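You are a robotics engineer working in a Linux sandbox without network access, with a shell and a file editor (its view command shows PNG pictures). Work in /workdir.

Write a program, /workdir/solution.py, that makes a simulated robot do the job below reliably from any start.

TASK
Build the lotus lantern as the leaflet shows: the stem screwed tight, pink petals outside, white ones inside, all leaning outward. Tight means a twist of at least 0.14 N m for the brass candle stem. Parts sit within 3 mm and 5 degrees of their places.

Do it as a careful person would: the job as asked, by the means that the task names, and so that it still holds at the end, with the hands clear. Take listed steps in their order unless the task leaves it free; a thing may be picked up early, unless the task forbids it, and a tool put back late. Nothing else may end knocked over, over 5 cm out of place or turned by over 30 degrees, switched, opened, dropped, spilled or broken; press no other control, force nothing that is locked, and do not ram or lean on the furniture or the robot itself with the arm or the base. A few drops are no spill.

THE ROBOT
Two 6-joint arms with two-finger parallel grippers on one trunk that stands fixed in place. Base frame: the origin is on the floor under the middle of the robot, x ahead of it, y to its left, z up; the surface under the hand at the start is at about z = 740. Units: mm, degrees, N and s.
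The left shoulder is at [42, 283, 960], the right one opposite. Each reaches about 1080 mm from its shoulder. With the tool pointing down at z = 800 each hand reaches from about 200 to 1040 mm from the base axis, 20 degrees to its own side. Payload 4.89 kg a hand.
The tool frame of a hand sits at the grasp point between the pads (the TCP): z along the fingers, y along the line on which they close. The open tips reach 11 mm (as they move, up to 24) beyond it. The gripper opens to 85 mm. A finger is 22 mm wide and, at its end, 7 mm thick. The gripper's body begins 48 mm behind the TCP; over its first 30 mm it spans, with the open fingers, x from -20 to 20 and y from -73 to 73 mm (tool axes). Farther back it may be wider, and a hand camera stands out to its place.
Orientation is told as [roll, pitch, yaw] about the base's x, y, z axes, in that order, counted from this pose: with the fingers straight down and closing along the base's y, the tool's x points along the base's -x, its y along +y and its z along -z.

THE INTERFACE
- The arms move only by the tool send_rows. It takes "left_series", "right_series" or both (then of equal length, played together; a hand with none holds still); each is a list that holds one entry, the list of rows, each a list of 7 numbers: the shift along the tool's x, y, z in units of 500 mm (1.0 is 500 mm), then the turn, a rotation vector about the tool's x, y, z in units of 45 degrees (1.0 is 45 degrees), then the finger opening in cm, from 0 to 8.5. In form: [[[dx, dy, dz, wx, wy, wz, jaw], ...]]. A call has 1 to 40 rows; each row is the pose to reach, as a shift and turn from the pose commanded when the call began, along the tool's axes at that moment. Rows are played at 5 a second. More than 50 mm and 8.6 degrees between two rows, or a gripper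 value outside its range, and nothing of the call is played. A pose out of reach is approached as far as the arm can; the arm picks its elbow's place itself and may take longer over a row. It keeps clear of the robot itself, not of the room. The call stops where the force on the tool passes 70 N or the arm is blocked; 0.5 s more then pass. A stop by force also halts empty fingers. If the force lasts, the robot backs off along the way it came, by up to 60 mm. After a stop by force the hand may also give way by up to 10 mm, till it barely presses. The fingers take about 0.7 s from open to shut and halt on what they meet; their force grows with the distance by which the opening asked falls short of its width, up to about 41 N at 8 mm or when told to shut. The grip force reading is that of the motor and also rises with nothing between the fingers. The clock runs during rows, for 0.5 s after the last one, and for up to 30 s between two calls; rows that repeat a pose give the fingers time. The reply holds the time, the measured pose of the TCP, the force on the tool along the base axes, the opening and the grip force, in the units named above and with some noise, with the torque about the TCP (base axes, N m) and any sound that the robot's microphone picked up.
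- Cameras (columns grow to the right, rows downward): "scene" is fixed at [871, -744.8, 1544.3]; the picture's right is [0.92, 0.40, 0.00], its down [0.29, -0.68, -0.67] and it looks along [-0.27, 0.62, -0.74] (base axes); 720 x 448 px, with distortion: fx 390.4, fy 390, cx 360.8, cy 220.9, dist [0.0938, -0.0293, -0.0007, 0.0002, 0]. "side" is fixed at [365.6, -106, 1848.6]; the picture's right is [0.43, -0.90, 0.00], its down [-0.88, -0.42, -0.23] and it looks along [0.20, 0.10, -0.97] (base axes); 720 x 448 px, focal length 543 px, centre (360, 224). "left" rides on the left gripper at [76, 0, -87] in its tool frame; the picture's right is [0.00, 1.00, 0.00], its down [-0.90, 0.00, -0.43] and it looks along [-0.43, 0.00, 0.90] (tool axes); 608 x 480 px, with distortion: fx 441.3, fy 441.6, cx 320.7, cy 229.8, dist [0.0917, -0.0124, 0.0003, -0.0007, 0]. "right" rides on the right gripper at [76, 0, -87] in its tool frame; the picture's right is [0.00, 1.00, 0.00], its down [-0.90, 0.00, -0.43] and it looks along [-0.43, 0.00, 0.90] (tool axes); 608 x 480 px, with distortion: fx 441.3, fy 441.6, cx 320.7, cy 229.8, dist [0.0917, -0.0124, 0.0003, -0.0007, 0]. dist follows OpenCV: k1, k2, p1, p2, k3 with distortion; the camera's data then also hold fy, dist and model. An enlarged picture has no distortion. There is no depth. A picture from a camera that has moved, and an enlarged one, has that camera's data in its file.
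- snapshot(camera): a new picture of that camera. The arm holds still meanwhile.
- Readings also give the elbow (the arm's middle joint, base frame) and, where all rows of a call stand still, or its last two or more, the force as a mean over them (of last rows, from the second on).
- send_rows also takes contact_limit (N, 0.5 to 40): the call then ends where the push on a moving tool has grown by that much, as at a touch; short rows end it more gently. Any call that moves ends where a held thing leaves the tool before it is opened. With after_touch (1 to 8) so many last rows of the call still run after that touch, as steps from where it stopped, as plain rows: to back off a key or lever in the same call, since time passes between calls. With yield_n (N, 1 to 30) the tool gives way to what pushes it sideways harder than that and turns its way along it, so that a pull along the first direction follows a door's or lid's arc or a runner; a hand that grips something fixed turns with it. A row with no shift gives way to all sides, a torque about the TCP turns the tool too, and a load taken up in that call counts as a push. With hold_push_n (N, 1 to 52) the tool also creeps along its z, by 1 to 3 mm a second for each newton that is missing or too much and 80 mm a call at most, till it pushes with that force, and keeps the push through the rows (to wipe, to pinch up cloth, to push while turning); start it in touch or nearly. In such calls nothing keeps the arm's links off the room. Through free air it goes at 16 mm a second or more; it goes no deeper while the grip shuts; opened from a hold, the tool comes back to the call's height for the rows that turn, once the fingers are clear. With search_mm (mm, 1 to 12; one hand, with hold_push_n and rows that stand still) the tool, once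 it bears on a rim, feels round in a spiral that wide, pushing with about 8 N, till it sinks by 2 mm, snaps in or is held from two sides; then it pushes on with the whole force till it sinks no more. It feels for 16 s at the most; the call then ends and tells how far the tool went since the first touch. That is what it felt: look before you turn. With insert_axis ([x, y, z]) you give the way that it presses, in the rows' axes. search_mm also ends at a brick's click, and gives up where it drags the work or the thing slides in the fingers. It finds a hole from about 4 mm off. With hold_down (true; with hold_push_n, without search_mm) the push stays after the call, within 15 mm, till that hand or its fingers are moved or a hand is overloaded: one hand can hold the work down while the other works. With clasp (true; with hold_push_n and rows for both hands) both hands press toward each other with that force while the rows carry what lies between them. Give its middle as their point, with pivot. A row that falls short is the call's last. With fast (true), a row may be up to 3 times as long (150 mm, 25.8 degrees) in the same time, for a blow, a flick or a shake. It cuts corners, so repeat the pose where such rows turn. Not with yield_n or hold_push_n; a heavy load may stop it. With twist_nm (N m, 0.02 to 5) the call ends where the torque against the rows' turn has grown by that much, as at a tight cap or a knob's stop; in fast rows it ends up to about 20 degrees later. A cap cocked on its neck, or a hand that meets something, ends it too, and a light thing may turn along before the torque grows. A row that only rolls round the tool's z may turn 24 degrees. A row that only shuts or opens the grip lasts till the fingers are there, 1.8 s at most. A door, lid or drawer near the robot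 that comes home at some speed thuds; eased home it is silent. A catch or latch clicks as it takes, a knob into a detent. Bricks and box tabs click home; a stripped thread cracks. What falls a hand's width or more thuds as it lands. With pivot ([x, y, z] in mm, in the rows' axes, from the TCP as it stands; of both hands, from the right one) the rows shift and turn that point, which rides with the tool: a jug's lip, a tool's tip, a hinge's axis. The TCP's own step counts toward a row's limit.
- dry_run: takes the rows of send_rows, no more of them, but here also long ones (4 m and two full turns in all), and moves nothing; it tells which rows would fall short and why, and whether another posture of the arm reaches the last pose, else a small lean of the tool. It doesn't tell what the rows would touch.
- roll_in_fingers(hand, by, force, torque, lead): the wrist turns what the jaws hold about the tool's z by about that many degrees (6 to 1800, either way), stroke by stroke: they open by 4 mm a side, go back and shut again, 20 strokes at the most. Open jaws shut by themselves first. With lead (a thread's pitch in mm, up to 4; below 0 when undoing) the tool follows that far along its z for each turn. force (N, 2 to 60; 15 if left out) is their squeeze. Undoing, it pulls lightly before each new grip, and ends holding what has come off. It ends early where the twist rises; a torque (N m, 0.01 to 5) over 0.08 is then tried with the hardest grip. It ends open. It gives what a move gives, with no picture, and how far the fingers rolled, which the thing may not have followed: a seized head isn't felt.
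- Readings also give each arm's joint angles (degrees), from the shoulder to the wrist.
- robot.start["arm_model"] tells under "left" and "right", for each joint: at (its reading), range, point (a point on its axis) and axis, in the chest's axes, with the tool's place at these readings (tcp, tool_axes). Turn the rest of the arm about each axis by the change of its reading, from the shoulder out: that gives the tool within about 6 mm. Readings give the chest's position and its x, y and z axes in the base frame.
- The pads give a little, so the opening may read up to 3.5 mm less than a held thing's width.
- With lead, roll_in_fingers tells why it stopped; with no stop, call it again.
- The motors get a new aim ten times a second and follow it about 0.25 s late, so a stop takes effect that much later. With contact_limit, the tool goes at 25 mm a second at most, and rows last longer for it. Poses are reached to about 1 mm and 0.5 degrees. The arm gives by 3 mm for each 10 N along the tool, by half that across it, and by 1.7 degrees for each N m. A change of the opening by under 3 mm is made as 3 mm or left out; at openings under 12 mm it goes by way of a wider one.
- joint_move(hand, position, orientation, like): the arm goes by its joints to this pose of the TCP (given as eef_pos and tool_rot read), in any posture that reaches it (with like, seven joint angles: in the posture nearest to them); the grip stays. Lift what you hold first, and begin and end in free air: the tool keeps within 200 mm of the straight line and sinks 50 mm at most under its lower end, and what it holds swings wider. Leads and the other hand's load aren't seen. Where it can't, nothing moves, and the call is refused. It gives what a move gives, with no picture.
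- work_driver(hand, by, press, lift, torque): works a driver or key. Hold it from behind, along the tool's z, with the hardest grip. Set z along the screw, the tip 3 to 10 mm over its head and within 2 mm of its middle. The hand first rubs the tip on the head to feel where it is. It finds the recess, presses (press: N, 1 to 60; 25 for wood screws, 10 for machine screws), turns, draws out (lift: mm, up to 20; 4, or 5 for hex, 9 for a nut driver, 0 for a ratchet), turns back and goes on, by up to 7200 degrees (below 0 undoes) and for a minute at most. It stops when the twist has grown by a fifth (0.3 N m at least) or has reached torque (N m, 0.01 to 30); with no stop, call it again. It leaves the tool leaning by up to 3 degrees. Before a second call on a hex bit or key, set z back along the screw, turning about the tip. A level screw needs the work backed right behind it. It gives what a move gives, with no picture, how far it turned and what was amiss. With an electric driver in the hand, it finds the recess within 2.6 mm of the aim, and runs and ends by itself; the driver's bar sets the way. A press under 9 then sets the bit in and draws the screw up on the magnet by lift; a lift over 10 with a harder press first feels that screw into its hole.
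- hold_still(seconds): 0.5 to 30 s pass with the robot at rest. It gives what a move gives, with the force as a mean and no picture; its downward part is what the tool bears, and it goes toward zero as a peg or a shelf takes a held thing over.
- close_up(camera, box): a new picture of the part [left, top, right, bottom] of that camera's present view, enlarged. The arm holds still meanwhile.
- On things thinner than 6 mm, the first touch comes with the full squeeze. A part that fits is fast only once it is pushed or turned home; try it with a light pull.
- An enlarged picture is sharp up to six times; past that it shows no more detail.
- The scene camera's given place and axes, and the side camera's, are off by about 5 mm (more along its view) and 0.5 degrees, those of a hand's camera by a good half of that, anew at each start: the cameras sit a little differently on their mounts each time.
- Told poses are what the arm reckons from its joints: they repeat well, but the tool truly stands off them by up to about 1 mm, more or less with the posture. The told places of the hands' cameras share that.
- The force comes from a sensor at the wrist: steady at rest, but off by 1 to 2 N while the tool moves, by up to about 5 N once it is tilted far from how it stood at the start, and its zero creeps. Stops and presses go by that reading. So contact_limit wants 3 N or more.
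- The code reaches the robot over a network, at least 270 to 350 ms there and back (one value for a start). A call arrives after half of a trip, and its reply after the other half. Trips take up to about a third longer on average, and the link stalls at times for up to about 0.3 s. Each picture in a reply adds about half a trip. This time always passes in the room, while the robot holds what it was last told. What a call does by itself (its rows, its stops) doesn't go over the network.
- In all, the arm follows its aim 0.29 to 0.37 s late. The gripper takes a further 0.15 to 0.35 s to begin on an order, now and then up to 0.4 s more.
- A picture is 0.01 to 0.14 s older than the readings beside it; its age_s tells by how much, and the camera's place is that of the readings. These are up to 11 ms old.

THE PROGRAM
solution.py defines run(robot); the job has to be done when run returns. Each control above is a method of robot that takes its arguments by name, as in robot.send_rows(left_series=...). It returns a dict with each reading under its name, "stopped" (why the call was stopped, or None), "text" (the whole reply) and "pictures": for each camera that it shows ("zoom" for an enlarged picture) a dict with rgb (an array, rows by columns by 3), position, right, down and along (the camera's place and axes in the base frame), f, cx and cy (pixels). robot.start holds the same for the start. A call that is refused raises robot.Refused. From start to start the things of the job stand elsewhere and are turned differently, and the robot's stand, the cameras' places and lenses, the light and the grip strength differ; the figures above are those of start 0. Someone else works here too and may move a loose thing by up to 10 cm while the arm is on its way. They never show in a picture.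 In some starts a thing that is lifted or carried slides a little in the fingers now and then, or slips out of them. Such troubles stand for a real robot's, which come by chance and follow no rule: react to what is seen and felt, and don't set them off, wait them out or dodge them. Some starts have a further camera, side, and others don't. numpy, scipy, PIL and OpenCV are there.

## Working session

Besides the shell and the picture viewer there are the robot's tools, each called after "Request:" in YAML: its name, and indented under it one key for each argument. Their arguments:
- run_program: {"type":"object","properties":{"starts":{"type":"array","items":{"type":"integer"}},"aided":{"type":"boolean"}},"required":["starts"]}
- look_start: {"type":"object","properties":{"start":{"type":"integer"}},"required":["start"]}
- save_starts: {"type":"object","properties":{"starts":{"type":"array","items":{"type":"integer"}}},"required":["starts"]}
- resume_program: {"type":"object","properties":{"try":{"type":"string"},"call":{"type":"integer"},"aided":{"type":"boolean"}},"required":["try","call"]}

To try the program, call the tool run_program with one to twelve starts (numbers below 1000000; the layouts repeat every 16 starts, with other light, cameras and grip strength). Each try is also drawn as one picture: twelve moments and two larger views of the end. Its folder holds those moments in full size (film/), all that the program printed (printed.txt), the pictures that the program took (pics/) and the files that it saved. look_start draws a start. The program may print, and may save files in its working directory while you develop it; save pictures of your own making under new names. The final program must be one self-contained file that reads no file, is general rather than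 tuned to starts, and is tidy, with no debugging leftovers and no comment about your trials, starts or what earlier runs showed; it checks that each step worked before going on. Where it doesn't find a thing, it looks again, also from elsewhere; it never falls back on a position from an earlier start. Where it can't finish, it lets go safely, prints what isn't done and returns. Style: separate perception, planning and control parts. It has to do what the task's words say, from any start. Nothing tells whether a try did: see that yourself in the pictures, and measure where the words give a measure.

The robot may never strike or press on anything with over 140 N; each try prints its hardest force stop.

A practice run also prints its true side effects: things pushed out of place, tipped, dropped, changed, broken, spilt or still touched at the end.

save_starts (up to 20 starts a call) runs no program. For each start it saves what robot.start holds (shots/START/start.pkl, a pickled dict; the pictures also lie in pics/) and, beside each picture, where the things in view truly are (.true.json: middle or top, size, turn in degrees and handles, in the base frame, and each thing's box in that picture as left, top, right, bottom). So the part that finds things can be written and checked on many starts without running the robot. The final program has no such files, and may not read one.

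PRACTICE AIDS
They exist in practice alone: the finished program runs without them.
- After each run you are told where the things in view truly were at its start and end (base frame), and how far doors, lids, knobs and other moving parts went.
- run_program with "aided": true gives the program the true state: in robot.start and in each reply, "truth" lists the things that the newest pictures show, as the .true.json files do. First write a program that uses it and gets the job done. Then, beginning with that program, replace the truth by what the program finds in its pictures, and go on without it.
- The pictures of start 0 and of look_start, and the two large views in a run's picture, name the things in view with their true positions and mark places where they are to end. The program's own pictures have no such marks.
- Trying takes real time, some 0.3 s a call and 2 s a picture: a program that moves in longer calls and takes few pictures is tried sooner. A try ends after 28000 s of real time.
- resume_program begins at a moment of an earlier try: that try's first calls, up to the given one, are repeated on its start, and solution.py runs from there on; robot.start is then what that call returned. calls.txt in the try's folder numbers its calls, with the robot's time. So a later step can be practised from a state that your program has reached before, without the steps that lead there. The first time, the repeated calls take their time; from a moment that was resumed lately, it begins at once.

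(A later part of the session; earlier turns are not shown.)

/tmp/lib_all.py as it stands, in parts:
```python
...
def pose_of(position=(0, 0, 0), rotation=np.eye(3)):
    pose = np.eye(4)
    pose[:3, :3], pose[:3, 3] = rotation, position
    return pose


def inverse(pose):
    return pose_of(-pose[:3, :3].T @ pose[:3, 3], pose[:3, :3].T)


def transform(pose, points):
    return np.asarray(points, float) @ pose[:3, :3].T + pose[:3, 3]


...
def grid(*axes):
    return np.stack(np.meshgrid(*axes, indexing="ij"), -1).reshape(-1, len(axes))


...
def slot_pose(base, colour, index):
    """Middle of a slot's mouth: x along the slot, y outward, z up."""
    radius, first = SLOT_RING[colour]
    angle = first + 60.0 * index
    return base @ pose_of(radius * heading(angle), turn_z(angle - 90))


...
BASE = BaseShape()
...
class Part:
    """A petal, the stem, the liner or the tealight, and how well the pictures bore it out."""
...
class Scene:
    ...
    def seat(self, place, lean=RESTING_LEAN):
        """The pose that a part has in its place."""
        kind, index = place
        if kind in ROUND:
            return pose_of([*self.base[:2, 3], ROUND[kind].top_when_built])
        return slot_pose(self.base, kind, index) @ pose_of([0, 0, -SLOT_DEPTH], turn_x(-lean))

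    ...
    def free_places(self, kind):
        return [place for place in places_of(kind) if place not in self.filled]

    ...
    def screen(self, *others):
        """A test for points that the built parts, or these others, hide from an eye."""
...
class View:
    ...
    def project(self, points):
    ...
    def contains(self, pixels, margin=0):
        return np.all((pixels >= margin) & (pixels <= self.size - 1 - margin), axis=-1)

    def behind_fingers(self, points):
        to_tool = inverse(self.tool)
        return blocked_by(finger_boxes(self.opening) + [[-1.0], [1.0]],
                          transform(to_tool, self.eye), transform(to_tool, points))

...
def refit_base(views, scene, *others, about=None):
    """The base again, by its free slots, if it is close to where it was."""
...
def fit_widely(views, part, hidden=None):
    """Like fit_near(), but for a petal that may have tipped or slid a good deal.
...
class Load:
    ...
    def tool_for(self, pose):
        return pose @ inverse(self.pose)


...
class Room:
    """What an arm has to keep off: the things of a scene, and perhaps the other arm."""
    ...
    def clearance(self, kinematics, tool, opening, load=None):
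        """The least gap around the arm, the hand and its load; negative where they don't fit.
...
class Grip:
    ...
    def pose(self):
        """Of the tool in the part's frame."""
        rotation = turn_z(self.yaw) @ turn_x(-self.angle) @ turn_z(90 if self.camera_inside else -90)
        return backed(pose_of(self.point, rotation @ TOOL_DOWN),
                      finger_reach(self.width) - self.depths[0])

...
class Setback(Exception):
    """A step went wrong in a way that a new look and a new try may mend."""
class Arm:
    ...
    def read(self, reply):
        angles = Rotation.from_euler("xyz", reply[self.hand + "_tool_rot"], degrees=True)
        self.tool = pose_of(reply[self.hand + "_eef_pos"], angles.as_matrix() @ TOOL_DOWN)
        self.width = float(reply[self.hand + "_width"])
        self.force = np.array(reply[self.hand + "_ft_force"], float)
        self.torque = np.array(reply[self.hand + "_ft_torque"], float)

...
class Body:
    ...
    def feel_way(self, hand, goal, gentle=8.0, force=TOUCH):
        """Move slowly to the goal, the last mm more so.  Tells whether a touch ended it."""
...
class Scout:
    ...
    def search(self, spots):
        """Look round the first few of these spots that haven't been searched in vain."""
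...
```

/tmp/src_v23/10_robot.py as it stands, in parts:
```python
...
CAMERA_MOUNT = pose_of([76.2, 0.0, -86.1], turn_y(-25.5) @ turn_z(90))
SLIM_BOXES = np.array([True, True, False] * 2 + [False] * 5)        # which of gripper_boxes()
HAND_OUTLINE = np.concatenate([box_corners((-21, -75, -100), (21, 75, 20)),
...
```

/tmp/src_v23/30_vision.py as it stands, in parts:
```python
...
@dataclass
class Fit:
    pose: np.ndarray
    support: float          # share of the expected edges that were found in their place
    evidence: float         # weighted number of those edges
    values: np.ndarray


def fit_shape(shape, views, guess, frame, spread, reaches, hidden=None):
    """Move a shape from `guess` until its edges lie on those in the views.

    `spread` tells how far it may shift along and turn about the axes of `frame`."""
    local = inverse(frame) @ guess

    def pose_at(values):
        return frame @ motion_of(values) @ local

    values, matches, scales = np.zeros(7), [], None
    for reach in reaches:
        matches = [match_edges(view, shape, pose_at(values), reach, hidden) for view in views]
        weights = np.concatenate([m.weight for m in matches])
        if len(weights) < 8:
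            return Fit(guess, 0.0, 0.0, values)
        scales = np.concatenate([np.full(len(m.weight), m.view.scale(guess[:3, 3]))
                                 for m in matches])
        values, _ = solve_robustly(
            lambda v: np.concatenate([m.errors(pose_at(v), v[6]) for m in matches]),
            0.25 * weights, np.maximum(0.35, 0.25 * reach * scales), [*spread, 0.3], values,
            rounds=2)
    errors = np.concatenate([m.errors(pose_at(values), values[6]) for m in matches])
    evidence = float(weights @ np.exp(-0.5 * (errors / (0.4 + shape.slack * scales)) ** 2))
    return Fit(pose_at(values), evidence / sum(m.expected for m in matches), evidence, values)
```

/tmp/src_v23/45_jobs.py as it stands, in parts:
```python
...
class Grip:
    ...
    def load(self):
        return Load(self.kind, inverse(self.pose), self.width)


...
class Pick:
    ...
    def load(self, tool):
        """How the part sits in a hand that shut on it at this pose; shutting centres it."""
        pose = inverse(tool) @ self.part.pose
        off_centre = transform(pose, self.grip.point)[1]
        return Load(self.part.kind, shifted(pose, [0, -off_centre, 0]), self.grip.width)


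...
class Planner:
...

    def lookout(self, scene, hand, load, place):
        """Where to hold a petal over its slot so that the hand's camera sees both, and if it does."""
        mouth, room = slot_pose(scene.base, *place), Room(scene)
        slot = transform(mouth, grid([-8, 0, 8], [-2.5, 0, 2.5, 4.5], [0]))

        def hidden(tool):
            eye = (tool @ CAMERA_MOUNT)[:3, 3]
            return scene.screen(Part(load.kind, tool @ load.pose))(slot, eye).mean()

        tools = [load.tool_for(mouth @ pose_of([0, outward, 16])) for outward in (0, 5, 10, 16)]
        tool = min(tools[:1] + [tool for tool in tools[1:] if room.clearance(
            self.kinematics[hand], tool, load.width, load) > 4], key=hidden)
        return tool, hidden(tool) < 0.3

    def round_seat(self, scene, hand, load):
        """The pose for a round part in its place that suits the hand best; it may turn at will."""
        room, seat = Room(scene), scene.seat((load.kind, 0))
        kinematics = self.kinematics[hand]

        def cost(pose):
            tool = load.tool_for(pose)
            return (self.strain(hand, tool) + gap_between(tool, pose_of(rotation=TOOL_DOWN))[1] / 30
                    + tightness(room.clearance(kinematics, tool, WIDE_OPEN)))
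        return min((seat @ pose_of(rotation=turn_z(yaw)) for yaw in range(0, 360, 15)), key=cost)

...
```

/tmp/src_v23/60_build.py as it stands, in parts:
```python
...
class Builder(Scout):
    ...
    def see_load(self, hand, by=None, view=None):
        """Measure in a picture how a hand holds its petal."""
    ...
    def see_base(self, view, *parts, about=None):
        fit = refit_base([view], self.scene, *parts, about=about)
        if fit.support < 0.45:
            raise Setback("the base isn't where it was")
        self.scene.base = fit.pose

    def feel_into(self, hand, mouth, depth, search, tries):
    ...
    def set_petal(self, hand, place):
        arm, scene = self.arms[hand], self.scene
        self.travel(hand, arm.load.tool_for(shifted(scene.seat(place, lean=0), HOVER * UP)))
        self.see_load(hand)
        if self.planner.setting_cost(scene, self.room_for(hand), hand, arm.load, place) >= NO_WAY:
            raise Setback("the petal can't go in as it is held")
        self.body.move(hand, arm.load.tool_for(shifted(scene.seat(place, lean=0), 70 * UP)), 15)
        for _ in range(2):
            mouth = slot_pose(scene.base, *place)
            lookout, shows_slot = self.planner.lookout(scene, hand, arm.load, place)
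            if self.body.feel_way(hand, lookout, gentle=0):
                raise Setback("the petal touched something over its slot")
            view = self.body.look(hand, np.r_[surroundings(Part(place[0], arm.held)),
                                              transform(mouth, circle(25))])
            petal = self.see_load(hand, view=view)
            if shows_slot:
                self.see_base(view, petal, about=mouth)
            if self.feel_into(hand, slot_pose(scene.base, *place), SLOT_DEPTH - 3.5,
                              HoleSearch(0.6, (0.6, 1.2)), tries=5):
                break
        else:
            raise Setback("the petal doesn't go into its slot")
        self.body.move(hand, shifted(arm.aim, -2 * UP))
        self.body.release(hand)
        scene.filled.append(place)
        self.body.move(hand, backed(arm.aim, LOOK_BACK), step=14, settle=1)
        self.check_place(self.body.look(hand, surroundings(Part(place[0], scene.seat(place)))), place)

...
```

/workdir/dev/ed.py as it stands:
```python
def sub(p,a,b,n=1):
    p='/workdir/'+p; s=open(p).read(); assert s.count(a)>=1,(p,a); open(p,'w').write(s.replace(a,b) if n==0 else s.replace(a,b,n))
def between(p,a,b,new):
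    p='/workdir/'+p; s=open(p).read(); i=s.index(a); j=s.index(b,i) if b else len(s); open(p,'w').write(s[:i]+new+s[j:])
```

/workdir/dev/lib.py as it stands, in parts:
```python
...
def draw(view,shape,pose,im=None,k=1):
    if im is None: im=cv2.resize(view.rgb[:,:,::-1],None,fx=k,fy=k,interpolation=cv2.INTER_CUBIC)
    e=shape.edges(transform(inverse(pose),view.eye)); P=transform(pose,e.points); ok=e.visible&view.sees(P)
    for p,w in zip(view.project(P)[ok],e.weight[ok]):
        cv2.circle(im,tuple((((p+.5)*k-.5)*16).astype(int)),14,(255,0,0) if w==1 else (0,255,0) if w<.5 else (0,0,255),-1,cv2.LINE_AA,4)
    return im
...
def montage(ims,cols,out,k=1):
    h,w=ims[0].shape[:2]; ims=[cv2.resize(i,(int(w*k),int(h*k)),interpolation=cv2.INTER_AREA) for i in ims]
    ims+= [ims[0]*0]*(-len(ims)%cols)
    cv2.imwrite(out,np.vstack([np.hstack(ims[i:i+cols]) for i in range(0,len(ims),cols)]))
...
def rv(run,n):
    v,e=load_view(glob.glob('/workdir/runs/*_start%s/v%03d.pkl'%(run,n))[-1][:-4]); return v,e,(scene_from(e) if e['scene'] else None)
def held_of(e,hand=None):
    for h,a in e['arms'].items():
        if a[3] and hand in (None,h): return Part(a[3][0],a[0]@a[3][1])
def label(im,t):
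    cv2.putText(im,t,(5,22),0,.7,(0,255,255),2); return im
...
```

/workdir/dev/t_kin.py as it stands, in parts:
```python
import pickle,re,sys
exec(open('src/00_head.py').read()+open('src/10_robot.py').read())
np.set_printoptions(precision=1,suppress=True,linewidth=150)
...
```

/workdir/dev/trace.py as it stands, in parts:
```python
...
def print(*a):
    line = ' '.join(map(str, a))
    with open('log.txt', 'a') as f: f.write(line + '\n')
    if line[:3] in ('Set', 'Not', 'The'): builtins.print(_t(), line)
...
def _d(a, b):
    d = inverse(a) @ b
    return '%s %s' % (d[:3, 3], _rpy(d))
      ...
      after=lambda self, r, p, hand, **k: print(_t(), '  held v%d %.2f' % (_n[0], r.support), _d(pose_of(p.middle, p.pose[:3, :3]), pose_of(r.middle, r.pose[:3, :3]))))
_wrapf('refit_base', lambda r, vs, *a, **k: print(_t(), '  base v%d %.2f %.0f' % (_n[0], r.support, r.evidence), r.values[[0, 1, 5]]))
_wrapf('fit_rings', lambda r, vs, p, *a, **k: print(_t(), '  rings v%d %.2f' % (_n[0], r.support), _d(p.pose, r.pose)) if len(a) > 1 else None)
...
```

```bash
cd /workdir && export OMP_NUM_THREADS=1 && grep -B8 -A2 "base isn't" runs/026_start104/log.txt runs/026_start106/log.txt | cut -c1-170; cat > /tmp/a.py <<'E'
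exec(open('/workdir/dev/lib.py').read())
import re
# all base fits 'about' a mouth: expected edges vs support
rows=[]
for s in range(96,108):
    L=open(glob.glob('/workdir/runs/026_start%d/log.txt'%s)[0]).read().split('\n')
    for a,b in zip(L,L[1:]):
        m=re.search(r'base v(\d+) ([\d.]+) (\d+)',b)
        if m and 'held v'+m.group(1) in a:
            rows.append((s,int(m.group(1)),float(m.group(2)),int(m.group(3))))
rows.sort(key=lambda r:r[3])
print(len(rows)); print(rows[:25])
E
python3 /tmp/a.py
```

```text
runs/026_start104/log.txt- 505   seated v42 ('pink', 2) 0.59 [ 0.1 -1.   1.2] [-3.9  0.1  0.2]
runs/026_start104/log.txt- 505 JOB pink [912. 358. 755.] 0.57 left waist -42 in c6 -> ('pink', 5) None cpu 40
runs/026_start104/log.txt- 514   loose v43 ('0.63', '[ 0.5  0.5 -0.5] [-0.3 -0.2 -1.3]')
runs/026_start104/log.txt- 520   reach [-0.9  0.5 -0.1] tips 4.1
runs/026_start104/log.txt- 522   grasp left 53.6 26.8
runs/026_start104/log.txt- 528   held v44 0.79 [0.4 0.8 0.7] [-0.1 -0.3  3.9]
runs/026_start104/log.txt- 534   held v45 0.78 [-0.  -0.1  0.1] [-0.1  0.2  0.1]
runs/026_start104/log.txt- 534   base v45 0.00 0 [0. 0. 0.]
runs/026_start104/log.txt:Setback: the base isn't where it was.
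runs/026_start104/log.txt- 545   touch [  0.9   1.4 -12.5] [ 0.3 -0.7  1.3]
runs/026_start104/log.txt- 550   laid [545.9 -99.2 754.3]
--
runs/026_start106/log.txt- 405 JOB pink [771. 226. 765.] 0.55 left waist -35 in c10 -> ('pink', 0) None cpu 35
runs/026_start106/log.txt- 414   loose v38 ('0.89', '[ 0.3 -0.8 -0.4] [ 0.2 -1.  -2.2]')
runs/026_start106/log.txt- 421   touch [-0.4  0.3 -2.1] [-0.3 -0.5  1.9]
runs/026_start106/log.txt- 422   reach [-0.6  0.3  2.3] tips -1.6
runs/026_start106/log.txt- 424   grasp left 53.7 20.7
runs/026_start106/log.txt- 431   held v39 0.87 [-0.4  0.   0.4] [ 0.1 -0.2  0.4]
runs/026_start106/log.txt- 436   held v40 0.85 [ 0.  -0.1  0. ] [0.1 0.  0. ]
runs/026_start106/log.txt- 436   base v40 0.00 0 [0. 0. 0.]
runs/026_start106/log.txt:Setback: the base isn't where it was.
runs/026_start106/log.txt- 448   touch [  1.5   1.3 -11.2] [ 1.4 -0.5  1.2]
runs/026_start106/log.txt- 453   laid [545.9  -0.8 754.3]
157
[(104, 45, 0.0, 0), (106, 40, 0.0, 0), (96, 114, 0.52, 8), (103, 129, 0.48, 8), (97, 74, 0.58, 9), (106, 91, 0.56, 9), (106, 32, 0.99, 10), (99, 111, 0.74, 12), (98, 94, 0.83, 13), (102, 79, 0.87, 14), (104, 83, 0.9, 14), (105, 76, 0.88, 14), (107, 84, 0.87, 14), (97, 32, 0.97, 15), (98, 53, 0.96, 15), (99, 64, 0.96, 15), (99, 116, 0.93, 15), (100, 40, 0.96, 15), (100, 53, 0.96, 15), (100, 87, 0.92, 15), (100, 93, 0.93, 15), (101, 29, 0.96, 15), (101, 46, 0.93, 15), (103, 26, 0.96, 15), (103, 34, 0.96, 15)]
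```

```bash
cd /workdir && export OMP_NUM_THREADS=1 && cat > /tmp/a.py <<'E'
exec(open('/workdir/dev/lib.py').read())
for s,n in [(104,45),(106,40),(96,114),(103,129),(97,74),(106,91),(106,32),(99,111)]:
    v,e,sc=rv(s,n); p=held_of(e)
    free=sc.free_places(p.kind)
    place=min(free,key=lambda pl:np.linalg.norm(sc.seat(pl)[:2,3]-p.pose[:2,3]))
    mouth=slot_pose(sc.base,*place)
    P=transform(sc.base,BASE.points); near=np.linalg.norm(P-mouth[:3,3],axis=1)<11
    hid=sc.screen(p)(P,v.eye); cont=v.contains(v.project(P),3); bf=v.behind_fingers(P)
    slot = transform(mouth, grid([-8, 0, 8], [-2.5, 0, 2.5, 4.5], [0]))
    loc=transform(inverse(v.pose),slot); 
    print(s,n,place,'slot pts',near.sum(),'hid',hid[near].sum(),'out',(~cont[near]).sum(),'fingers',bf[near].sum(),'all usable',(~hid&cont&~bf).sum(),'lookout hidden',sc.screen(p)(slot,v.eye).mean(), (loc[:,1]/loc[:,2]).min().round(2),(loc[:,1]/loc[:,2]).max().round(2), v.size, v.focal, v.centre)
E
python3 /tmp/a.py
```

```text
104 45 ('pink', 5) slot pts 16 hid 0 out 13 fingers 0 all usable 3 lookout hidden 0.0 -0.55 -0.48 [608 480] [489.8 489.8] [309.3 249.2]
106 40 ('pink', 0) slot pts 16 hid 11 out 0 fingers 0 all usable 5 lookout hidden 0.5 -0.38 -0.34 [608 480] [485.6 485.6] [301.7 247. ]
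96 114 ('white', 3) slot pts 16 hid 0 out 0 fingers 0 all usable 35 lookout hidden 0.0 0.01 0.05 [608 480] [828.7 828.7] [317.7  88.6]
103 129 ('white', 3) slot pts 16 hid 0 out 0 fingers 0 all usable 35 lookout hidden 0.0 0.03 0.07 [608 480] [821.3 821.3] [316.6  70.2]
97 74 ('white', 4) slot pts 16 hid 0 out 0 fingers 0 all usable 40 lookout hidden 0.0 0.04 0.08 [608 480] [816.2 816.2] [311.2  64.1]
106 91 ('white', 3) slot pts 16 hid 0 out 0 fingers 0 all usable 36 lookout hidden 0.0 0.03 0.07 [608 480] [806.7 806.7] [291.7  70.7]
106 32 ('pink', 3) slot pts 16 hid 6 out 0 fingers 0 all usable 10 lookout hidden 0.25 -0.34 -0.3 [608 480] [483.5 483.5] [301.7 242.9]
99 111 ('white', 3) slot pts 16 hid 0 out 0 fingers 0 all usable 35 lookout hidden 0.0 0.02 0.05 [608 480] [811.8 811.8] [293.3  82.9]
```

```bash
cd /workdir && export OMP_NUM_THREADS=1 && cat > /tmp/a.py <<'E'
exec(open('/workdir/dev/lib.py').read())
ims=[]
for s,n in [(96,114),(103,129),(97,74),(106,91)]:
    v,e,sc=rv(s,n); p=held_of(e)
    free=sc.free_places(p.kind)
    place=min(free,key=lambda pl:np.linalg.norm(sc.seat(pl)[:2,3]-p.pose[:2,3]))
    mouth=slot_pose(sc.base,*place)
    p=fit_widely([v],p)
    f=refit_base([v],sc,p,about=mouth)
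    print(s,n,f.support,f.evidence,f.values)
    k=4
    im=draw(v,BASE,f.pose,k=k)
    c=(v.project(mouth[:3,3])[0]*k).astype(int); 
    x0,y0=max(0,c[0]-300),max(0,c[1]-200)
    ims.append(label(im[y0:y0+400,x0:x0+600].copy(),'%d %d %.2f'%(s,n,f.support)))
montage(ims,2,'/tmp/m.png')
E
python3 /tmp/a.py; for s in 96 103 97 106; do grep -A4 -E "base v(114|129|74|91) 0\.[45]" runs/026_start$s/log.txt | cut -c1-150; done
```

```text
96 114 0.5199411316544218 8.319058106470749 [-0.86  0.1  -0.   -0.   -0.    0.03  0.18]
103 129 0.484862849732149 7.757805595714384 [-0.22 -0.21 -0.   -0.    0.    0.    0.13]
97 74 0.5820316701125053 9.312506721800085 [ 0.38  0.15 -0.01 -0.   -0.    0.15  0.07]
106 91 0.5552022378735799 8.883235805977279 [ 0.21  0.08 -0.    0.   -0.    0.07  0.01]
1378   base v114 0.52 8 [-0.9  0.1  0. ]
1383   press [0.1 0.2 3.2] -> [ -0.1   0.1 -11.7] True [ 1.1 -1.1  1.9]
1388   seated v115 ('white', 3) 0.92 [-0.3  0.2 -0.1] [-3. -0. -0.]
1388 JOB white [ 585. -532.  743.] 0.69 right tab 108.98867296278627 out c-2 -> ('white', 1) (25, True, array([ 620., -353.,  815.])) cpu 100
1398   loose v116 ('0.78', '[ 0.1  1.3 -0.8] [ 0.8  0.3 -0.4]')
1430   base v129 0.48 8 [-0.2 -0.2  0. ]
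1438   press [-0.6 -0.1  2.8] -> [ -0.4   0.2 -11.5] True [-1.6  1.   1.5]
1444   seated v130 ('white', 3) 0.93 [-0.4  0.2  0.2] [-3. -0.  0.]
1444 JOB white [ 356. -153.  743.] 0.61 right across 108.9730688958628 out c5 -> None None cpu 97
1447   loose v131 ('0.58', '[ 1.5 -0.5 -4.4] [ 0.4  2.6 -1.3]')
 945   base v74 0.58 9 [0.4 0.2 0.2]
 955   press [ 0.1 -0.5  4.2] -> [ -0.4  -0.5 -12. ] False [-0.7  0.5  4. ]
 961   seated v75 ('white', 4) 0.90 [-0.5 -0.4 -0.1] [-3.   0.  -0.2]
 989   round v79 [665.9 -21.1 793.7] 4
 989   seated v79 ('tealight', 0) 0.64 [-0.1 -0.1 -0.1] [-1.6 -0.4  0. ]
1020   base v91 0.56 9 [0.2 0.1 0.1]
1029   press [ 0.1 -0.6  3.4] -> [ -0.2  -0.4 -11.5] True [ 0.2 -0.5  0.6]
1034   seated v92 ('white', 3) 0.78 [ 0.1 -0.9  0.1] [-3.5 -0.4  0.1]
1055   round v96 [ 700.6 -135.   793.6] 4
1055   seated v96 ('tealight', 0) 0.77 [-0.5  0.1  0.1] [-0.7  0.5 -0. ]
```

View /tmp/m.png

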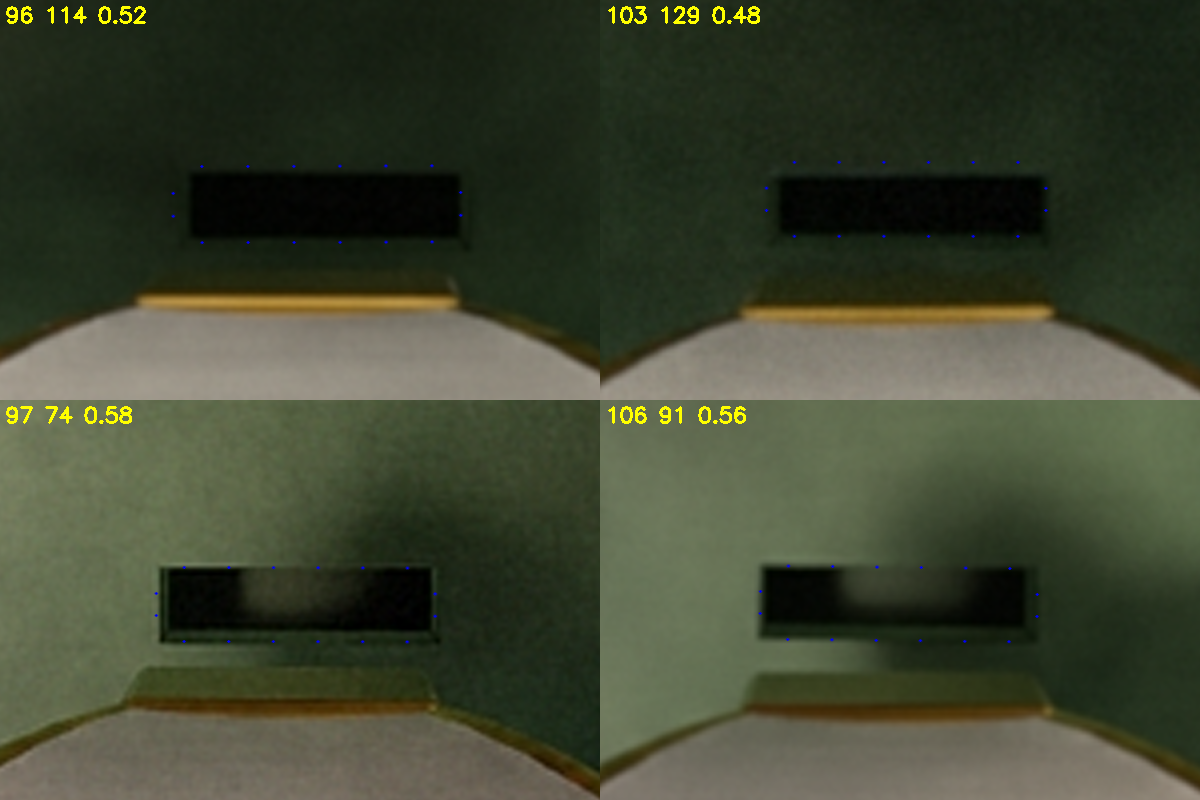

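```bash
cd /workdir && export OMP_NUM_THREADS=1 && cp -r src /tmp/src_v24 && grep -n "Fit(\|\.evidence\|\.values" src/*.py && cat > /tmp/e.py <<'E'
exec(open('/workdir/dev/ed.py').read())
sub('src/30_vision.py','''class Fit:
    pose: np.ndarray
    support: float          # share of the expected edges that were found in their place
    evidence: float         # weighted number of those edges
    values: np.ndarray
''','''class Fit:
    pose: np.ndarray
    expected: float         # weighted number of the edge points that should show
    evidence: float         # and of those that were found in their place
    values: np.ndarray

    @property
    def support(self):
        return self.evidence / max(self.expected, 1.0)
''')
sub('src/30_vision.py','''        if len(weights) < 8:
            return Fit(guess, 0.0, 0.0, values)
''','''        expected = sum(m.expected for m in matches)
        if len(weights) < 8:
            return Fit(guess, expected, 0.0, values)
''')
sub('src/30_vision.py','''    return Fit(pose_at(values), evidence / sum(m.expected for m in matches), evidence, values)''','''    return Fit(pose_at(values), expected, evidence, values)''')
sub('src/60_build.py','''        fit = refit_base([view], self.scene, *parts, about=about)
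        if fit.support < 0.45:
            raise Setback("the base isn't where it was")
        self.scene.base = fit.pose
''','''        """Bring the base's pose up to date, as far as a view shows its slots."""
        fit = refit_base([view], self.scene, *parts, about=about)
        if fit.support > 0.45:
            self.scene.base = fit.pose
        elif about is None or (fit.support < 0.25 and fit.expected > 12):
            raise Setback("the base isn't where it was")
''')
sub('src/60_build.py','''            lookout, shows_slot = self.planner.lookout(scene, hand, arm.load, place)
            if self.body.feel_way(hand, lookout, gentle=0):
''','''            lookout = self.planner.lookout(scene, hand, arm.load, place)
            if self.body.feel_way(hand, lookout, gentle=0):
''')
sub('src/60_build.py','''            petal = self.see_load(hand, view=view)
            if shows_slot:
                self.see_base(view, petal, about=mouth)
''','''            self.see_base(view, self.see_load(hand, view=view), about=mouth)
''')
between('src/45_jobs.py','    def lookout(','    def round_seat(','''    def lookout(self, scene, hand, load, place):
        """Where to hold a petal over its slot so that the hand's camera sees the most of both."""
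        mouth, room = slot_pose(scene.base, *place), Room(scene)
        slot = transform(mouth, grid([-8, 0, 8], [-2.5, 0, 2.5, 4.5], [0]))

        def hidden(tool):
            camera = tool @ CAMERA_MOUNT
            _, down, ahead = transform(inverse(camera), slot).T
            screen = scene.screen(Part(load.kind, tool @ load.pose))
            return np.mean(screen(slot, camera[:3, 3]) | (np.abs(down) > HALF_VIEW * ahead))

        tools = [load.tool_for(mouth @ pose_of([0, outward, 16])) for outward in (0, 5, 10, 16)]
        return min(tools[:1] + [tool for tool in tools[1:] if room.clearance(
            self.kinematics[hand], tool, load.width, load) > 4], key=hidden)

''')
sub('src/10_robot.py','''SLIM_BOXES =''','''HALF_VIEW = 0.49                        # tangent of half the height of a hand camera's view
SLIM_BOXES =''')
E
cat dev/ed.py; python3 /tmp/e.py; sed -n '/def lookout/,/def round_seat/p' src/45_jobs.py
```

```text
src/30_vision.py:218:            return Fit(guess, 0.0, 0.0, values)
src/30_vision.py:227:    return Fit(pose_at(values), evidence / sum(m.expected for m in matches), evidence, values)
src/35_find.py:118:    best = max(fits, key=lambda fit: fit.evidence, default=None)
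src/37_check.py:92:    by_slots = fit.support > 0.45 and fit.evidence > 12
src/50_body.py:68:        for arm in self.arms.values():
src/50_body.py:77:        length = max(map(len, paths.values())) + settle
src/50_body.py:80:        while any(rest.values()):
src/50_body.py:99:        for arm in self.arms.values():
src/60_build.py:77:        for arm in self.arms.values():
def sub(p,a,b,n=1):
    p='/workdir/'+p; s=open(p).read(); assert s.count(a)>=1,(p,a); open(p,'w').write(s.replace(a,b) if n==0 else s.replace(a,b,n))
def between(p,a,b,new):
    p='/workdir/'+p; s=open(p).read(); i=s.index(a); j=s.index(b,i) if b else len(s); open(p,'w').write(s[:i]+new+s[j:])
    def lookout(self, scene, hand, load, place):
        """Where to hold a petal over its slot so that the hand's camera sees the most of both."""
        mouth, room = slot_pose(scene.base, *place), Room(scene)
        slot = transform(mouth, grid([-8, 0, 8], [-2.5, 0, 2.5, 4.5], [0]))

        def hidden(tool):
            camera = tool @ CAMERA_MOUNT
            _, down, ahead = transform(inverse(camera), slot).T
            screen = scene.screen(Part(load.kind, tool @ load.pose))
            return np.mean(screen(slot, camera[:3, 3]) | (np.abs(down) > HALF_VIEW * ahead))

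        tools = [load.tool_for(mouth @ pose_of([0, outward, 16])) for outward in (0, 5, 10, 16)]
        return min(tools[:1] + [tool for tool in tools[1:] if room.clearance(
            self.kinematics[hand], tool, load.width, load) > 4], key=hidden)

    def round_seat(self, scene, hand, load):
```

```bash
cd /workdir && cat src/35_find.py
```

```text
# ======================================================================================
# Perception: finding the things on the table
# ======================================================================================

MAP_CORNER, MAP_STEP, MAP_CELLS = np.array([150.0, -760.0]), 2.0, (500, 720)
SURE, DOUBTFUL = 0.55, 0.48             # the support of a fit that needs no, or a, second thought


def map_point(cells):
    return MAP_CORNER + MAP_STEP * np.asarray(cells, float)


def top_view(view, z):
    """What a view shows at height z, as a map with x down its rows; and where it shows it."""
    rows, columns = (np.arange(n // 10 + 2) * 10 - 5.5 for n in MAP_CELLS)
    spots = map_point(grid(rows, columns))
    pixels = view.project(np.c_[spots, np.full(len(spots), z)]).astype(np.float32)
    pixels = cv2.resize(pixels.reshape(len(rows), len(columns), 2), None, fx=10, fy=10)
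    pixels = np.ascontiguousarray(pixels[10:-10, 10:-10])
    seen = cv2.remap(view.clear, pixels[..., 0], pixels[..., 1], cv2.INTER_NEAREST)
    return view.sample(view.colours, pixels), seen > 0


def greenness(colours):
    red, green, blue = cv2.split(colours)
    return np.clip(8 * (green - np.maximum(red, blue)) / (red + green + blue + 0.2), 0, 0.5) * 2


def warmth(colours):
    """Near 0 for the table, 0.5 for wood, more for brass and amber."""
    red, green, blue = cv2.split(colours)
    return np.clip((red - blue) / (red + 0.1), 0, 1) * (green > 0.9 * blue)


def brassiness(colours):
    """Brass is warm, or white with glare."""
    return np.maximum(warmth(colours), np.clip(2 * (colours[..., 1] - 1.3), 0, 0.8))


def paleness(colours):
    return np.log(colours.min(axis=2) + 0.2)


def pinkness(colours):
    red, green, blue = cv2.split(colours)
    return (np.minimum(red, 1.5 * blue - 0.5 * green) + blue - 2 * green) / (red + blue + 0.1)


def roughness(colours):
    image = np.log(colours + 0.2)
    steps = np.hypot(cv2.Sobel(image, -1, 1, 0), cv2.Sobel(image, -1, 0, 1)).mean(axis=2)
    return steps / (steps + 0.3)


def mosaic(views, z, measure):
    """A measure of colour over the table, averaged over the views that show each place."""
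    maps = [top_view(view, z) for view in views]
    count = sum(seen.astype(np.float32) for _, seen in maps)
    return sum(measure(colours) * seen for colours, seen in maps) / np.maximum(count, 1), count > 0


def masked_mean(values, seen, kernel):
    kernel = kernel.astype(np.float32) / kernel.sum()
    seen = seen.astype(np.float32)
    share = cv2.filter2D(seen, -1, kernel, borderType=cv2.BORDER_CONSTANT)
    total = cv2.filter2D(values * seen, -1, kernel, borderType=cv2.BORDER_CONSTANT)
    return total / np.maximum(share, 0.05), share


def disc_spots(values, seen, radius, count):
    """The places where a disc of this radius stands out most from its surroundings."""
    reach = int((radius + 12) / MAP_STEP)
    distance = MAP_STEP * np.hypot(*np.mgrid[-reach:reach + 1, -reach:reach + 1])
    inside, share = masked_mean(values, seen, distance < radius - 1)
    around, _ = masked_mean(values, seen, (distance > radius + 4) & (distance < radius + 12))
    score = (inside - around) * np.clip(2.5 * share - 1, 0, 1)
    spots = []
    for _ in range(count):
        cell = np.unravel_index(score.argmax(), score.shape)
        spots.append(map_point(cell))
        cv2.circle(score, (int(cell[1]), int(cell[0])), int(radius / MAP_STEP), -9.0, -1)
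    return spots


def views_of(views, points, most=4):
    """The nearest views that show most of these points."""
    showing = [view for view in views if view.sees(points).mean() > 0.6]
    return sorted(showing, key=lambda view: -view.scale(points[0]))[:most]


def fit_base(views, guess, reaches=(3, 2, 1, 0.6), hidden=None):
    return fit_shape(BASE, views, guess, guess, [6, 6, 0.3, 0.01, 0.01, 5], reaches, hidden)


def darkest_slots(view, guess, shift, twist):
    """The pose, within this shift and twist of the guess, that puts the slots on dark spots."""
    shifts = grid(span(-shift, shift, 1.5), span(-shift, shift, 1.5), [0])
    poses = [guess @ pose_of(rotation=turn_z(angle)) for angle in span(-twist, twist, 2)]
    points = np.array([transform(pose, BASE.slots) for pose in poses])[:, None] + shifts[:, None]
    pixels = view.project(points.reshape(-1, 3)).reshape(len(poses), -1, 2)
    green, sigma = view.layers["green"], max(0.6, view.scale(guess[:3, 3]))
    darkness = ((cv2.GaussianBlur(green, (0, 0), sigma) + 5)
                / (cv2.GaussianBlur(green, (0, 0), 6 * sigma) + 5))
    score = np.where(view.contains(pixels), np.minimum(view.sample(darkness, pixels), 1), 1)
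    score = score.reshape(points.shape[:3]).sum(axis=2)
    angle, spot = np.unravel_index(score.argmin(), score.shape)
    return shifted(poses[angle], shifts[spot])


def find_base(views):
    """The green disc; its slots tell how it is turned, but for steps of 60 degrees."""
    fits = []
    for spot in disc_spots(*mosaic(views, BASE_TOP, greenness), BASE_RADIUS, 3):
        guess = pose_of([*spot, BASE_TOP])
        fits += [fit_base([view], darkest_slots(view, guess, 15, 30), (2, 1.5, 1))
                 for view in views_of(views, transform(guess, BASE.slots), 2)]
    best = max(fits, key=lambda fit: fit.evidence, default=None)
    return best.pose if best and best.support > 0.3 else None


def calibrate(views, base):
    """Each hand camera's true mount and the base's pose, or None if too few slots show."""
    hands = sorted({view.hand for view in views})
    spread = np.r_[10, 10, 10, np.tile([2, 2, 5, 0.3, 0.3, 0.3], len(hands)),
                   np.tile([0.2] * 3, len(views))]

    def mount_at(values, hand):
        at = 3 + 6 * hands.index(hand)
        return CAMERA_MOUNT @ motion_of(values[at:at + 6])

    def base_at(values):
        return shifted(base @ pose_of(rotation=turn_z(values[2])), [values[0], values[1], 0])

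    def place_views(values):
        for view, wobble in zip(views, values[3 + 6 * len(hands):].reshape(-1, 3)):
            view.pose = shifted(view.tool @ mount_at(values, view.hand), wobble)

    def errors(values):
        place_views(values)
        return np.concatenate([m.errors(base_at(values)) for m in matches])

    matches = []
    for view in views:
        guess = darkest_slots(view, base, 18, 4)
        fit = fit_shape(BASE, [view], guess, guess, [5, 5, 5, 0.3, 0.3, 3], (3, 2, 1, 0.6))
        if fit.support > 0.5:
            matches.append(match_edges(view, BASE, fit.pose, 0.6))
    if any(sum(m.view.hand == hand for m in matches) < 2 for hand in hands):
        return None
    weights = np.concatenate([m.weight for m in matches])
    values = np.zeros(len(spread))
    for tolerance in (10.0, 2.0, 0.4):
        values, _ = solve_robustly(errors, 0.25 * weights, tolerance, spread, values, rounds=2)
    place_views(values)
    return {hand: mount_at(values, hand) for hand in hands}, base_at(values)


def best_placing(values, template, angles):
    """Where and how turned a template of weights, given by (ahead, aside), best meets a map."""
    step = 2 * MAP_STEP
    offsets = step * np.stack(np.mgrid[-42:43, -62:63], -1)
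    values = np.ascontiguousarray(values[::2, ::2], np.float32)
    placings = []
    for angle in angles:
        weights = template(*np.moveaxis(offsets @ turn_z(angle)[:2, :2], -1, 0))
        score = cv2.filter2D(values, -1, np.float32(weights), borderType=cv2.BORDER_CONSTANT)
        cell = np.unravel_index(score.argmax(), score.shape)
        placings.append((score[cell] * step ** 2, map_point(2 * np.array(cell)), angle))
    return max(placings, key=lambda placing: placing[0])


def find_leaflet(views, base):
    """The long pale edge with which the leaflet stands on the table, behind the base."""
    def edge(ahead, aside):
        along = np.abs(aside) < LEAFLET.HALF_WIDTH
        paper = along & (ahead > 0) & (ahead < 16)
        table = ((along & (ahead < 0) & (ahead > -16))
                 | (~along & (np.abs(aside) < 245) & (np.abs(ahead) < 16)))
        return paper / paper.sum() - table / table.sum()

    def paper(colours):
        return np.clip(colours.min(axis=2) - 1, 0, 0.6)

    values, _ = mosaic(views, TABLE_Z, paper)
    values[:int((base[0, 3] - MAP_CORNER[0]) / MAP_STEP)] = 0
    _, spot, angle = best_placing(values, edge, span(-24, 24, 2))
    guess = pose_of([*spot, TABLE_Z], turn_z(angle))
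    fit = fit_shape(LEAFLET, views, guess, guess, [8, 25, 0.1, 0.01, 0.01, 3], (14, 10, 6, 3))
    return fit.pose if fit.support > 0.25 else None


def woodenness(colours):
    """1 for a board, 0 for a petal that may lie on one, -1 for anything else."""
    red, green, blue = cv2.split(colours)
    wood = (red > 0.8) & (blue < 0.72 * red) & (blue > 0.33 * red) & (green < 0.93 * red)
    petal = (pinkness(colours) > 0.06) | (colours.min(axis=2) > 1.4)
    return np.where(petal, 0.0, np.where(wood, 1.0, -1.0))


def find_racks(views):
    """The wooden boards, as (shape, pose)."""
    values, _ = mosaic(views, RACK_TOP, woodenness)
    racks = []
    for _ in RACKS:
        placings = [(*best_placing(values, shape.covers, np.arange(-90, 90, 5)), shape)
                    for shape in RACKS]
        score, spot, angle, shape = max(placings, key=lambda placing: placing[0])
        if score < 15000:
            break
        guess = pose_of([*spot, RACK_TOP], turn_z(angle))
        cell = (spot - MAP_CORNER) / MAP_STEP
        cv2.circle(values, (int(cell[1]), int(cell[0])), int(130 / MAP_STEP), -1.0, -1)
        fit = fit_shape(shape, views, guess, guess, [6, 6, 0.1, 0.01, 0.01, 3], (8, 5, 2.5))
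        racks.append((shape, fit.pose))
    return racks


def fit_round(kind, views, guess):
    fit = fit_shape(ROUND[kind], views, guess, guess, [6, 6, 1, 0.01, 0.01, 0.01], (5, 3, 2, 1.5))
    return Part(kind, fit.pose, fit.support)


def find_round(kind, views, scene):
    """The stem, liner or tealight where it stands on the table, on a board or on the base."""
    shape, found = ROUND[kind], []
    measure = {"stem": brassiness, "liner": warmth, "tealight": paleness}[kind]
    for floor in (TABLE_Z, RACK_TOP, BASE_TOP):
        top = floor + shape.height
        for spot in disc_spots(*mosaic(views, top, measure), shape.radius, 14):
            guess = pose_of([*spot, top])
            near = views_of(views, transform(guess, shape.cloud))
            if (near and scene.floor(guess[:3, 3])[0] == floor
                    and not scene.off_limits(guess[:3, 3], near[0].eye)):
                part = fit_round(kind, near, guess)
                found += [part] if any(looks_like(part, view) for view in near) else []
        best = max(found, key=lambda part: part.support, default=None)
        if best and best.support > 0.58:
            return best
    return None


def odd_spots(views, scene, radius, count):
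    """Places where the views show something of this size that is none of the known parts."""
    def paint(points, margin, value):
        points = (points[:, None, :2] + circle(margin, count=12)[:, :2]).reshape(-1, 2)
        cells = np.int32((points - MAP_CORNER) / MAP_STEP)
        cv2.fillConvexPoly(unknown, cv2.convexHull(cells[:, ::-1].copy()), value)

    values, seen = mosaic(views, TABLE_Z + 18, roughness)
    unknown = np.zeros(seen.shape, np.uint8)
    paint(scene.ground[:, 0], 60, 1)
    for part in scene.built + scene.loose:
        paint(part.cloud, 7, 0)
    if scene.leaflet is not None:
        paint(transform(scene.leaflet, box_corners([0, -LEAFLET.HALF_WIDTH, 0],
                                                   [LEAFLET.DEPTH, LEAFLET.HALF_WIDTH, 0])), 6, 0)
    return [np.r_[spot, TABLE_Z + 18] for spot in disc_spots(values * unknown, seen, radius, count)]


def fit_turned(views, part):
    """A round part in any attitude; one that stands on an end is taken to stand straight."""
    free = 3.0 if abs(part.pose[2, 2]) < 0.95 else 0.01
    fit = fit_shape(TURNED[part.kind], views, part.pose, pose_of(part.middle),
                    (3, 3, 2, free, free, 2 * free), (4, 3, 2, 1, 0.6))
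    return Part(part.kind, fit.pose, fit.support)


def turned_guesses(kind, views, scene):
    """The poses, on an end, on its side or leaning, that suit a round part best."""
    shape, guesses = ROUND[kind], []
    rotations = [turn_z(yaw) @ turn_x(tilt)
                 for tilt, step in ((0, 360), (180, 360), (shape.tilt_on_side, 15), (26, 30))
                 for yaw in range(0, 360, step)]
    blurred = [cv2.GaussianBlur(view.slopes, (0, 0), 1.6) for view in views]
    spots = scene.spots(40, -60)
    for spot in spots[np.mean([view.sees(spots + 20 * UP) for view in views], axis=0) > 0.7]:
        steps = span(-20, 20, 3.2 / views[0].scale(spot))
        square = grid(steps, steps, [0])
        floors = scene.floor(spot + square)
        for floor, rotation in itertools.product(set(floors), rotations):
            pose, shifts = shape.resting(rotation, floor), square[floors == floor]
            pose = shifted(pose, (spot - Part(kind, pose).middle) * [1, 1, 0])
            scores = np.hstack([edge_strengths(view, slopes, TURNED[kind], pose, shifts)
                                for view, slopes in zip(views, blurred)]).sum(axis=1)
            guesses.append((scores.max(), Part(kind, shifted(pose, shifts[scores.argmax()]))))
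    return [guess for _, guess in sorted(guesses, key=lambda guess: -guess[0])[:16]]


def find_turned(kind, views, scene):
    """The stem, liner or tealight in close views from several sides, however it lies."""
    best, most_proof = None, 10.0 * len(views)
    for guess in turned_guesses(kind, views, scene):
        part = fit_turned(views, guess)
        strengths = np.hstack([edge_strengths(view, view.slopes, TURNED[kind], part.pose,
                                              np.zeros((1, 3))) for view in views])
        proof = np.sum(strengths - 0.33)
        if proof > most_proof and any(looks_like(part, view) for view in views):
            best, most_proof = part, proof
    return best


def fit_petal(kind, views, guess, spread, reaches=(5, 3, 2, 1), pivot=None, hidden=None):
    """`spread`: shifts across, along and up, then pitch, roll and yaw about the pivot."""
    across = unit(guess[:3, 0] * [1, 1, 0])
    frame = pose_of(transform(guess, PETAL[kind].waist if pivot is None else pivot),
                    np.c_[across, np.cross(UP, across), UP])
    fit = fit_shape(PETAL[kind], views, guess, frame, spread, reaches, hidden)
    return Part(kind, fit.pose, fit.support)


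def glass_blobs(view, kind):
    """Outlines of the patches that may be a petal's glass, whole and sharply bounded."""
    if kind == "pink":
        values, levels = pinkness(view.colours), (0.05, 0.09, 0.14)
    else:
        values, levels = paleness(view.colours), np.arange(-0.3, 1.0, 0.09)
    edge = cv2.erode(view.clear, np.ones((5, 5)), borderValue=0) == 0
    blobs = []
    for level in levels:
        mask = cv2.morphologyEx((values > level).astype(np.uint8), cv2.MORPH_OPEN, np.ones((3, 3)))
        for contour in cv2.findContours(mask, cv2.RETR_LIST, cv2.CHAIN_APPROX_NONE)[0]:
            area = -cv2.contourArea(contour, oriented=True)
            if area < 150 or edge[contour[:, 0, 1], contour[:, 0, 0]].mean() > 0.12:
                continue
            moments = cv2.moments(contour)
            centre = np.array([moments["m10"], moments["m01"]]) / moments["m00"]
            spot = view.on_level(centre, TABLE_Z + 20)[0]
            solidity = area / cv2.contourArea(cv2.convexHull(contour))
            if 450 < area / view.scale(spot) ** 2 < 6500 and solidity > 0.8:
                blobs.append((solidity * area ** 0.08, centre, spot, contour))
    kept = []
    for blob in sorted(blobs, key=lambda blob: -blob[0]):
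        if all(np.linalg.norm(blob[2] - other[2]) > 8 for other in kept):
            kept.append(blob)
    return [blob[1:] for blob in kept]


@dataclass
class Attitude:
    """A way in which a petal may lie or stand, and how far a fit may stray from it."""
    name: str
    pose: np.ndarray
    spread: tuple


@lru_cache(maxsize=None)
def fallen_attitudes(kind):
    return [Attitude("any", PETAL[kind].resting(turn_x(pitch) @ turn_z(roll), TABLE_Z + lift),
                     (8, 8, 6, 12, 20, 10))
            for pitch in range(-170, 190, 20) for roll in (0, -40, 40) for lift in (0, 22, 50)]


@lru_cache(maxsize=None)
def usual_attitudes(kind):
    shape = PETAL[kind]
    flat, propped, standing = map(turn_x, (shape.flat, shape.propped, -RESTING_LEAN))
    return [Attitude("flat", shape.resting(flat), (6, 6, 0.2, 0.3, 0.3, 8)),
            Attitude("propped", shape.resting(propped), (6, 6, 0.2, 1.5, 1.5, 8)),
            Attitude("on board", shape.resting(flat, RACK_TOP), (6, 6, 0.2, 0.3, 0.3, 8)),
            Attitude("standing", shape.resting(standing, TABLE_Z + 5), (6, 6, 0.2, 1, 0.5, 8))]


def likelihood(part, attitude, scene):
    """The petal's support, less where it would hang in the air or be sunk into something."""
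    floor = scene.floor(part.cloud)
    gaps = part.cloud[:, 2] - floor
    if attitude.name == "standing":
        return part.support * (floor[0] > TABLE_Z)
    if attitude.name == "on board":
        return part.support * (0.95 if np.mean(floor > TABLE_Z) > 0.7 else 0.0)
    if attitude.name == "propped" and floor.max() == TABLE_Z:
        return part.support * 0.85
    gap = min([gaps.min()] + [cdist(part.cloud, other.cloud).min() - 2
                              for other in scene.built + scene.loose])
    return part.support * (0.6 if gap > 7 else 1) * (0.8 if np.mean(gaps < -6) > 0.06 else 1)


def petal_guesses(view, kind, centre, contour, attitudes, count):
    """The poses whose outlines look most like this blob."""
    shape = PETAL[kind]
    inside = np.zeros(view.rgb.shape[:2], np.uint8)
    cv2.drawContours(inside, [contour], -1, 1, -1)
    distance = (cv2.distanceTransform(inside, cv2.DIST_L2, 3)
                + cv2.distanceTransform(1 - inside, cv2.DIST_L2, 3))
    outline = (shape.wire + 1.5 * shape.inward)[::2]
    middle = np.average(shape.rim * [0, 1, 1], axis=0, weights=shape.rim[:, 0])
    yaws = np.array([turn_z(angle) for angle in range(0, 360, 6)])
    guesses = []
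    for attitude in attitudes:
        rotations = yaws @ attitude.pose[:3, :3]
        anchor = view.on_level(centre, transform(attitude.pose, middle)[2])[0]
        points = anchor + (outline - middle) @ rotations.transpose(0, 2, 1)
        pixels = view.project(points.reshape(-1, 3)).reshape(len(yaws), -1, 2)
        misfit = np.minimum(view.sample(distance, pixels) / view.scale(anchor), 6).mean(axis=1)
        for i in np.flatnonzero((misfit <= np.roll(misfit, 1)) & (misfit < np.roll(misfit, -1))):
            guesses.append((misfit[i], attitude,
                            pose_of(anchor - rotations[i] @ middle, rotations[i])))
    return [guess[1:] for guess in sorted(guesses, key=lambda g: g[0])[:count] if guess[0] < 4]


def same_part(a, b):
    """Whether two finds lie so much upon each other that they must be one part."""
    gaps = np.linalg.norm(a.cloud[::3, None, :2] - b.cloud[None, ::2, :2], axis=2)
    return a.kind == b.kind and np.mean(gaps.min(axis=1) < 6) > 0.6


def explains(part, view, pixel):
    hull = cv2.convexHull(view.project(part.cloud).astype(np.float32))
    depth = cv2.pointPolygonTest(hull, tuple(map(float, pixel)), True)
    return depth > 6 * view.scale(part.middle)


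def find_petals(kind, views, scene, thorough=False):
    """The petals of one colour that the views show, other than those already in the scene."""
    known, found = scene.built + scene.loose, []
    blobs = [(view, *blob) for view in views for blob in glass_blobs(view, kind)]
    blobs.sort(key=lambda blob: np.linalg.norm(blob[1] - blob[0].centre) / blob[0].focal[0])
    for view, centre, spot, contour in blobs:
        sure = known + [part for part in found if part.support > SURE]
        if scene.off_limits(spot, view.eye) or any(explains(part, view, centre) for part in sure):
            continue
        guesses = petal_guesses(view, kind, centre, contour, usual_attitudes(kind), 7)
        if thorough:
            guesses += petal_guesses(view, kind, centre, contour, fallen_attitudes(kind), 12)
        tries = []
        for attitude, guess in guesses:
            near = views_of(views, transform(guess, PETAL[kind].cloud[::4]), 3 + thorough) or [view]
            part = fit_petal(kind, near, guess, attitude.spread, hidden=scene.screen(),
                             pivot=None if attitude.name == "any" else np.zeros(3))
            trust = 0.5 if attitude.name == "any" and len(near) < 2 else 1.0
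            tries.append(Part(kind, part.pose, trust * likelihood(part, attitude, scene)))
        best = max(tries, key=lambda part: part.support, default=None)
        if best and best.support > (DOUBTFUL if thorough else 0.33) and looks_like(best, view):
            found.append(best)
    kept = []
    for part in sorted(found, key=lambda part: -part.support):
        if not any(same_part(part, other) for other in known + kept):
            kept.append(part)
    return kept


def looks_like(part, view):
    """Whether the middle of a part has the colour of its kind."""
    if part.kind in PETAL:
        spots = PETAL[part.kind].rim[3:-3] * [0, 1, 1]
    else:
        spots = circle(ROUND[part.kind].radius / 2, count=12)
    colours = view.sample(view.colours, view.project(transform(part.pose, spots))[None])
    pink, warm, brassy = (np.median(measure(colours)) for measure in (pinkness, warmth, brassiness))
    return {"pink": pink > 0.06, "white": pink < 0.06 and warm < 0.3, "stem": brassy > 0.5,
            "liner": warm > 0.45, "tealight": pink < 0.06 and warm < 0.3}[part.kind]
```

```bash
cd /workdir && export OMP_NUM_THREADS=1 && cat > /tmp/e.py <<'E'
exec(open('/workdir/dev/ed.py').read())
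sub('src/30_vision.py','''    evidence: float         # and of those that were found in their place
    values: np.ndarray
''','''    evidence: float         # and of those that were found in their place
''')
sub('src/30_vision.py','Fit(guess, expected, 0.0, values)','Fit(guess, expected, 0.0)')
sub('src/30_vision.py','Fit(pose_at(values), expected, evidence, values)','Fit(pose_at(values), expected, evidence)')
sub('dev/trace.py',"r.evidence), r.values[[0, 1, 5]]))","r.evidence), _d(a[0].base, r.pose)))")
E
python3 /tmp/e.py; dev/build.sh; awk 'length>100{print FILENAME": "FNR": "length}' src/*.py; python3 -c "import pyflakes" 2>&1; cat > dev/unused.py <<'E'
import ast,re,collections
s=open('/workdir/solution.py').read(); t=ast.parse(s)
words=collections.Counter(re.findall(r'[A-Za-z_]\w*',s))
for n in ast.walk(t):
    if isinstance(n,(ast.FunctionDef,ast.ClassDef)) and words[n.name]<2: print('unused def',n.name)
    if isinstance(n,ast.Name) and isinstance(n.ctx,ast.Store) and words[n.id]<2: print('unused name',n.id)
    if isinstance(n,ast.Attribute) and isinstance(n.ctx,ast.Store):
        loads=sum(isinstance(m,ast.Attribute) and m.attr==n.attr and isinstance(m.ctx,ast.Load) for m in ast.walk(t))
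        if not loads: print('attr never read',n.attr)
    if isinstance(n,(ast.Import,ast.ImportFrom)):
        for a in n.names:
            if words[a.asname or a.name]<2: print('unused import',a.name)
    if isinstance(n,ast.FunctionDef):
        used={m.id for m in ast.walk(n) if isinstance(m,ast.Name) and isinstance(m.ctx,ast.Load)}
        for a in n.args.args+n.args.kwonlyargs:
            if a.arg not in used and a.arg!='self': print('unused arg',n.name,a.arg)
        for m in ast.walk(n):
            if isinstance(m,ast.Name) and isinstance(m.ctx,ast.Store) and m.id not in used and m.id!='_': print('unused local',n.name,m.id)
E
python3 dev/unused.py
```

```text
3065 solution.py
src/25_scene.py: 80: 101
src/40_room.py: 93: 102
src/40_room.py: 139: 102
src/40_room.py: 166: 102
src/45_jobs.py: 56: 101
src/45_jobs.py: 108: 102
src/45_jobs.py: 476: 101
src/45_jobs.py: 480: 102
src/45_jobs.py: 495: 101
src/45_jobs.py: 502: 103
src/60_build.py: 337: 102
Traceback (most recent call last):
  File "<string>", line 1, in <module>
    import pyflakes
ModuleNotFoundError: No module named 'pyflakes'
unused arg edges eye
unused arg edges eye
attr never read force
attr never read torque
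```

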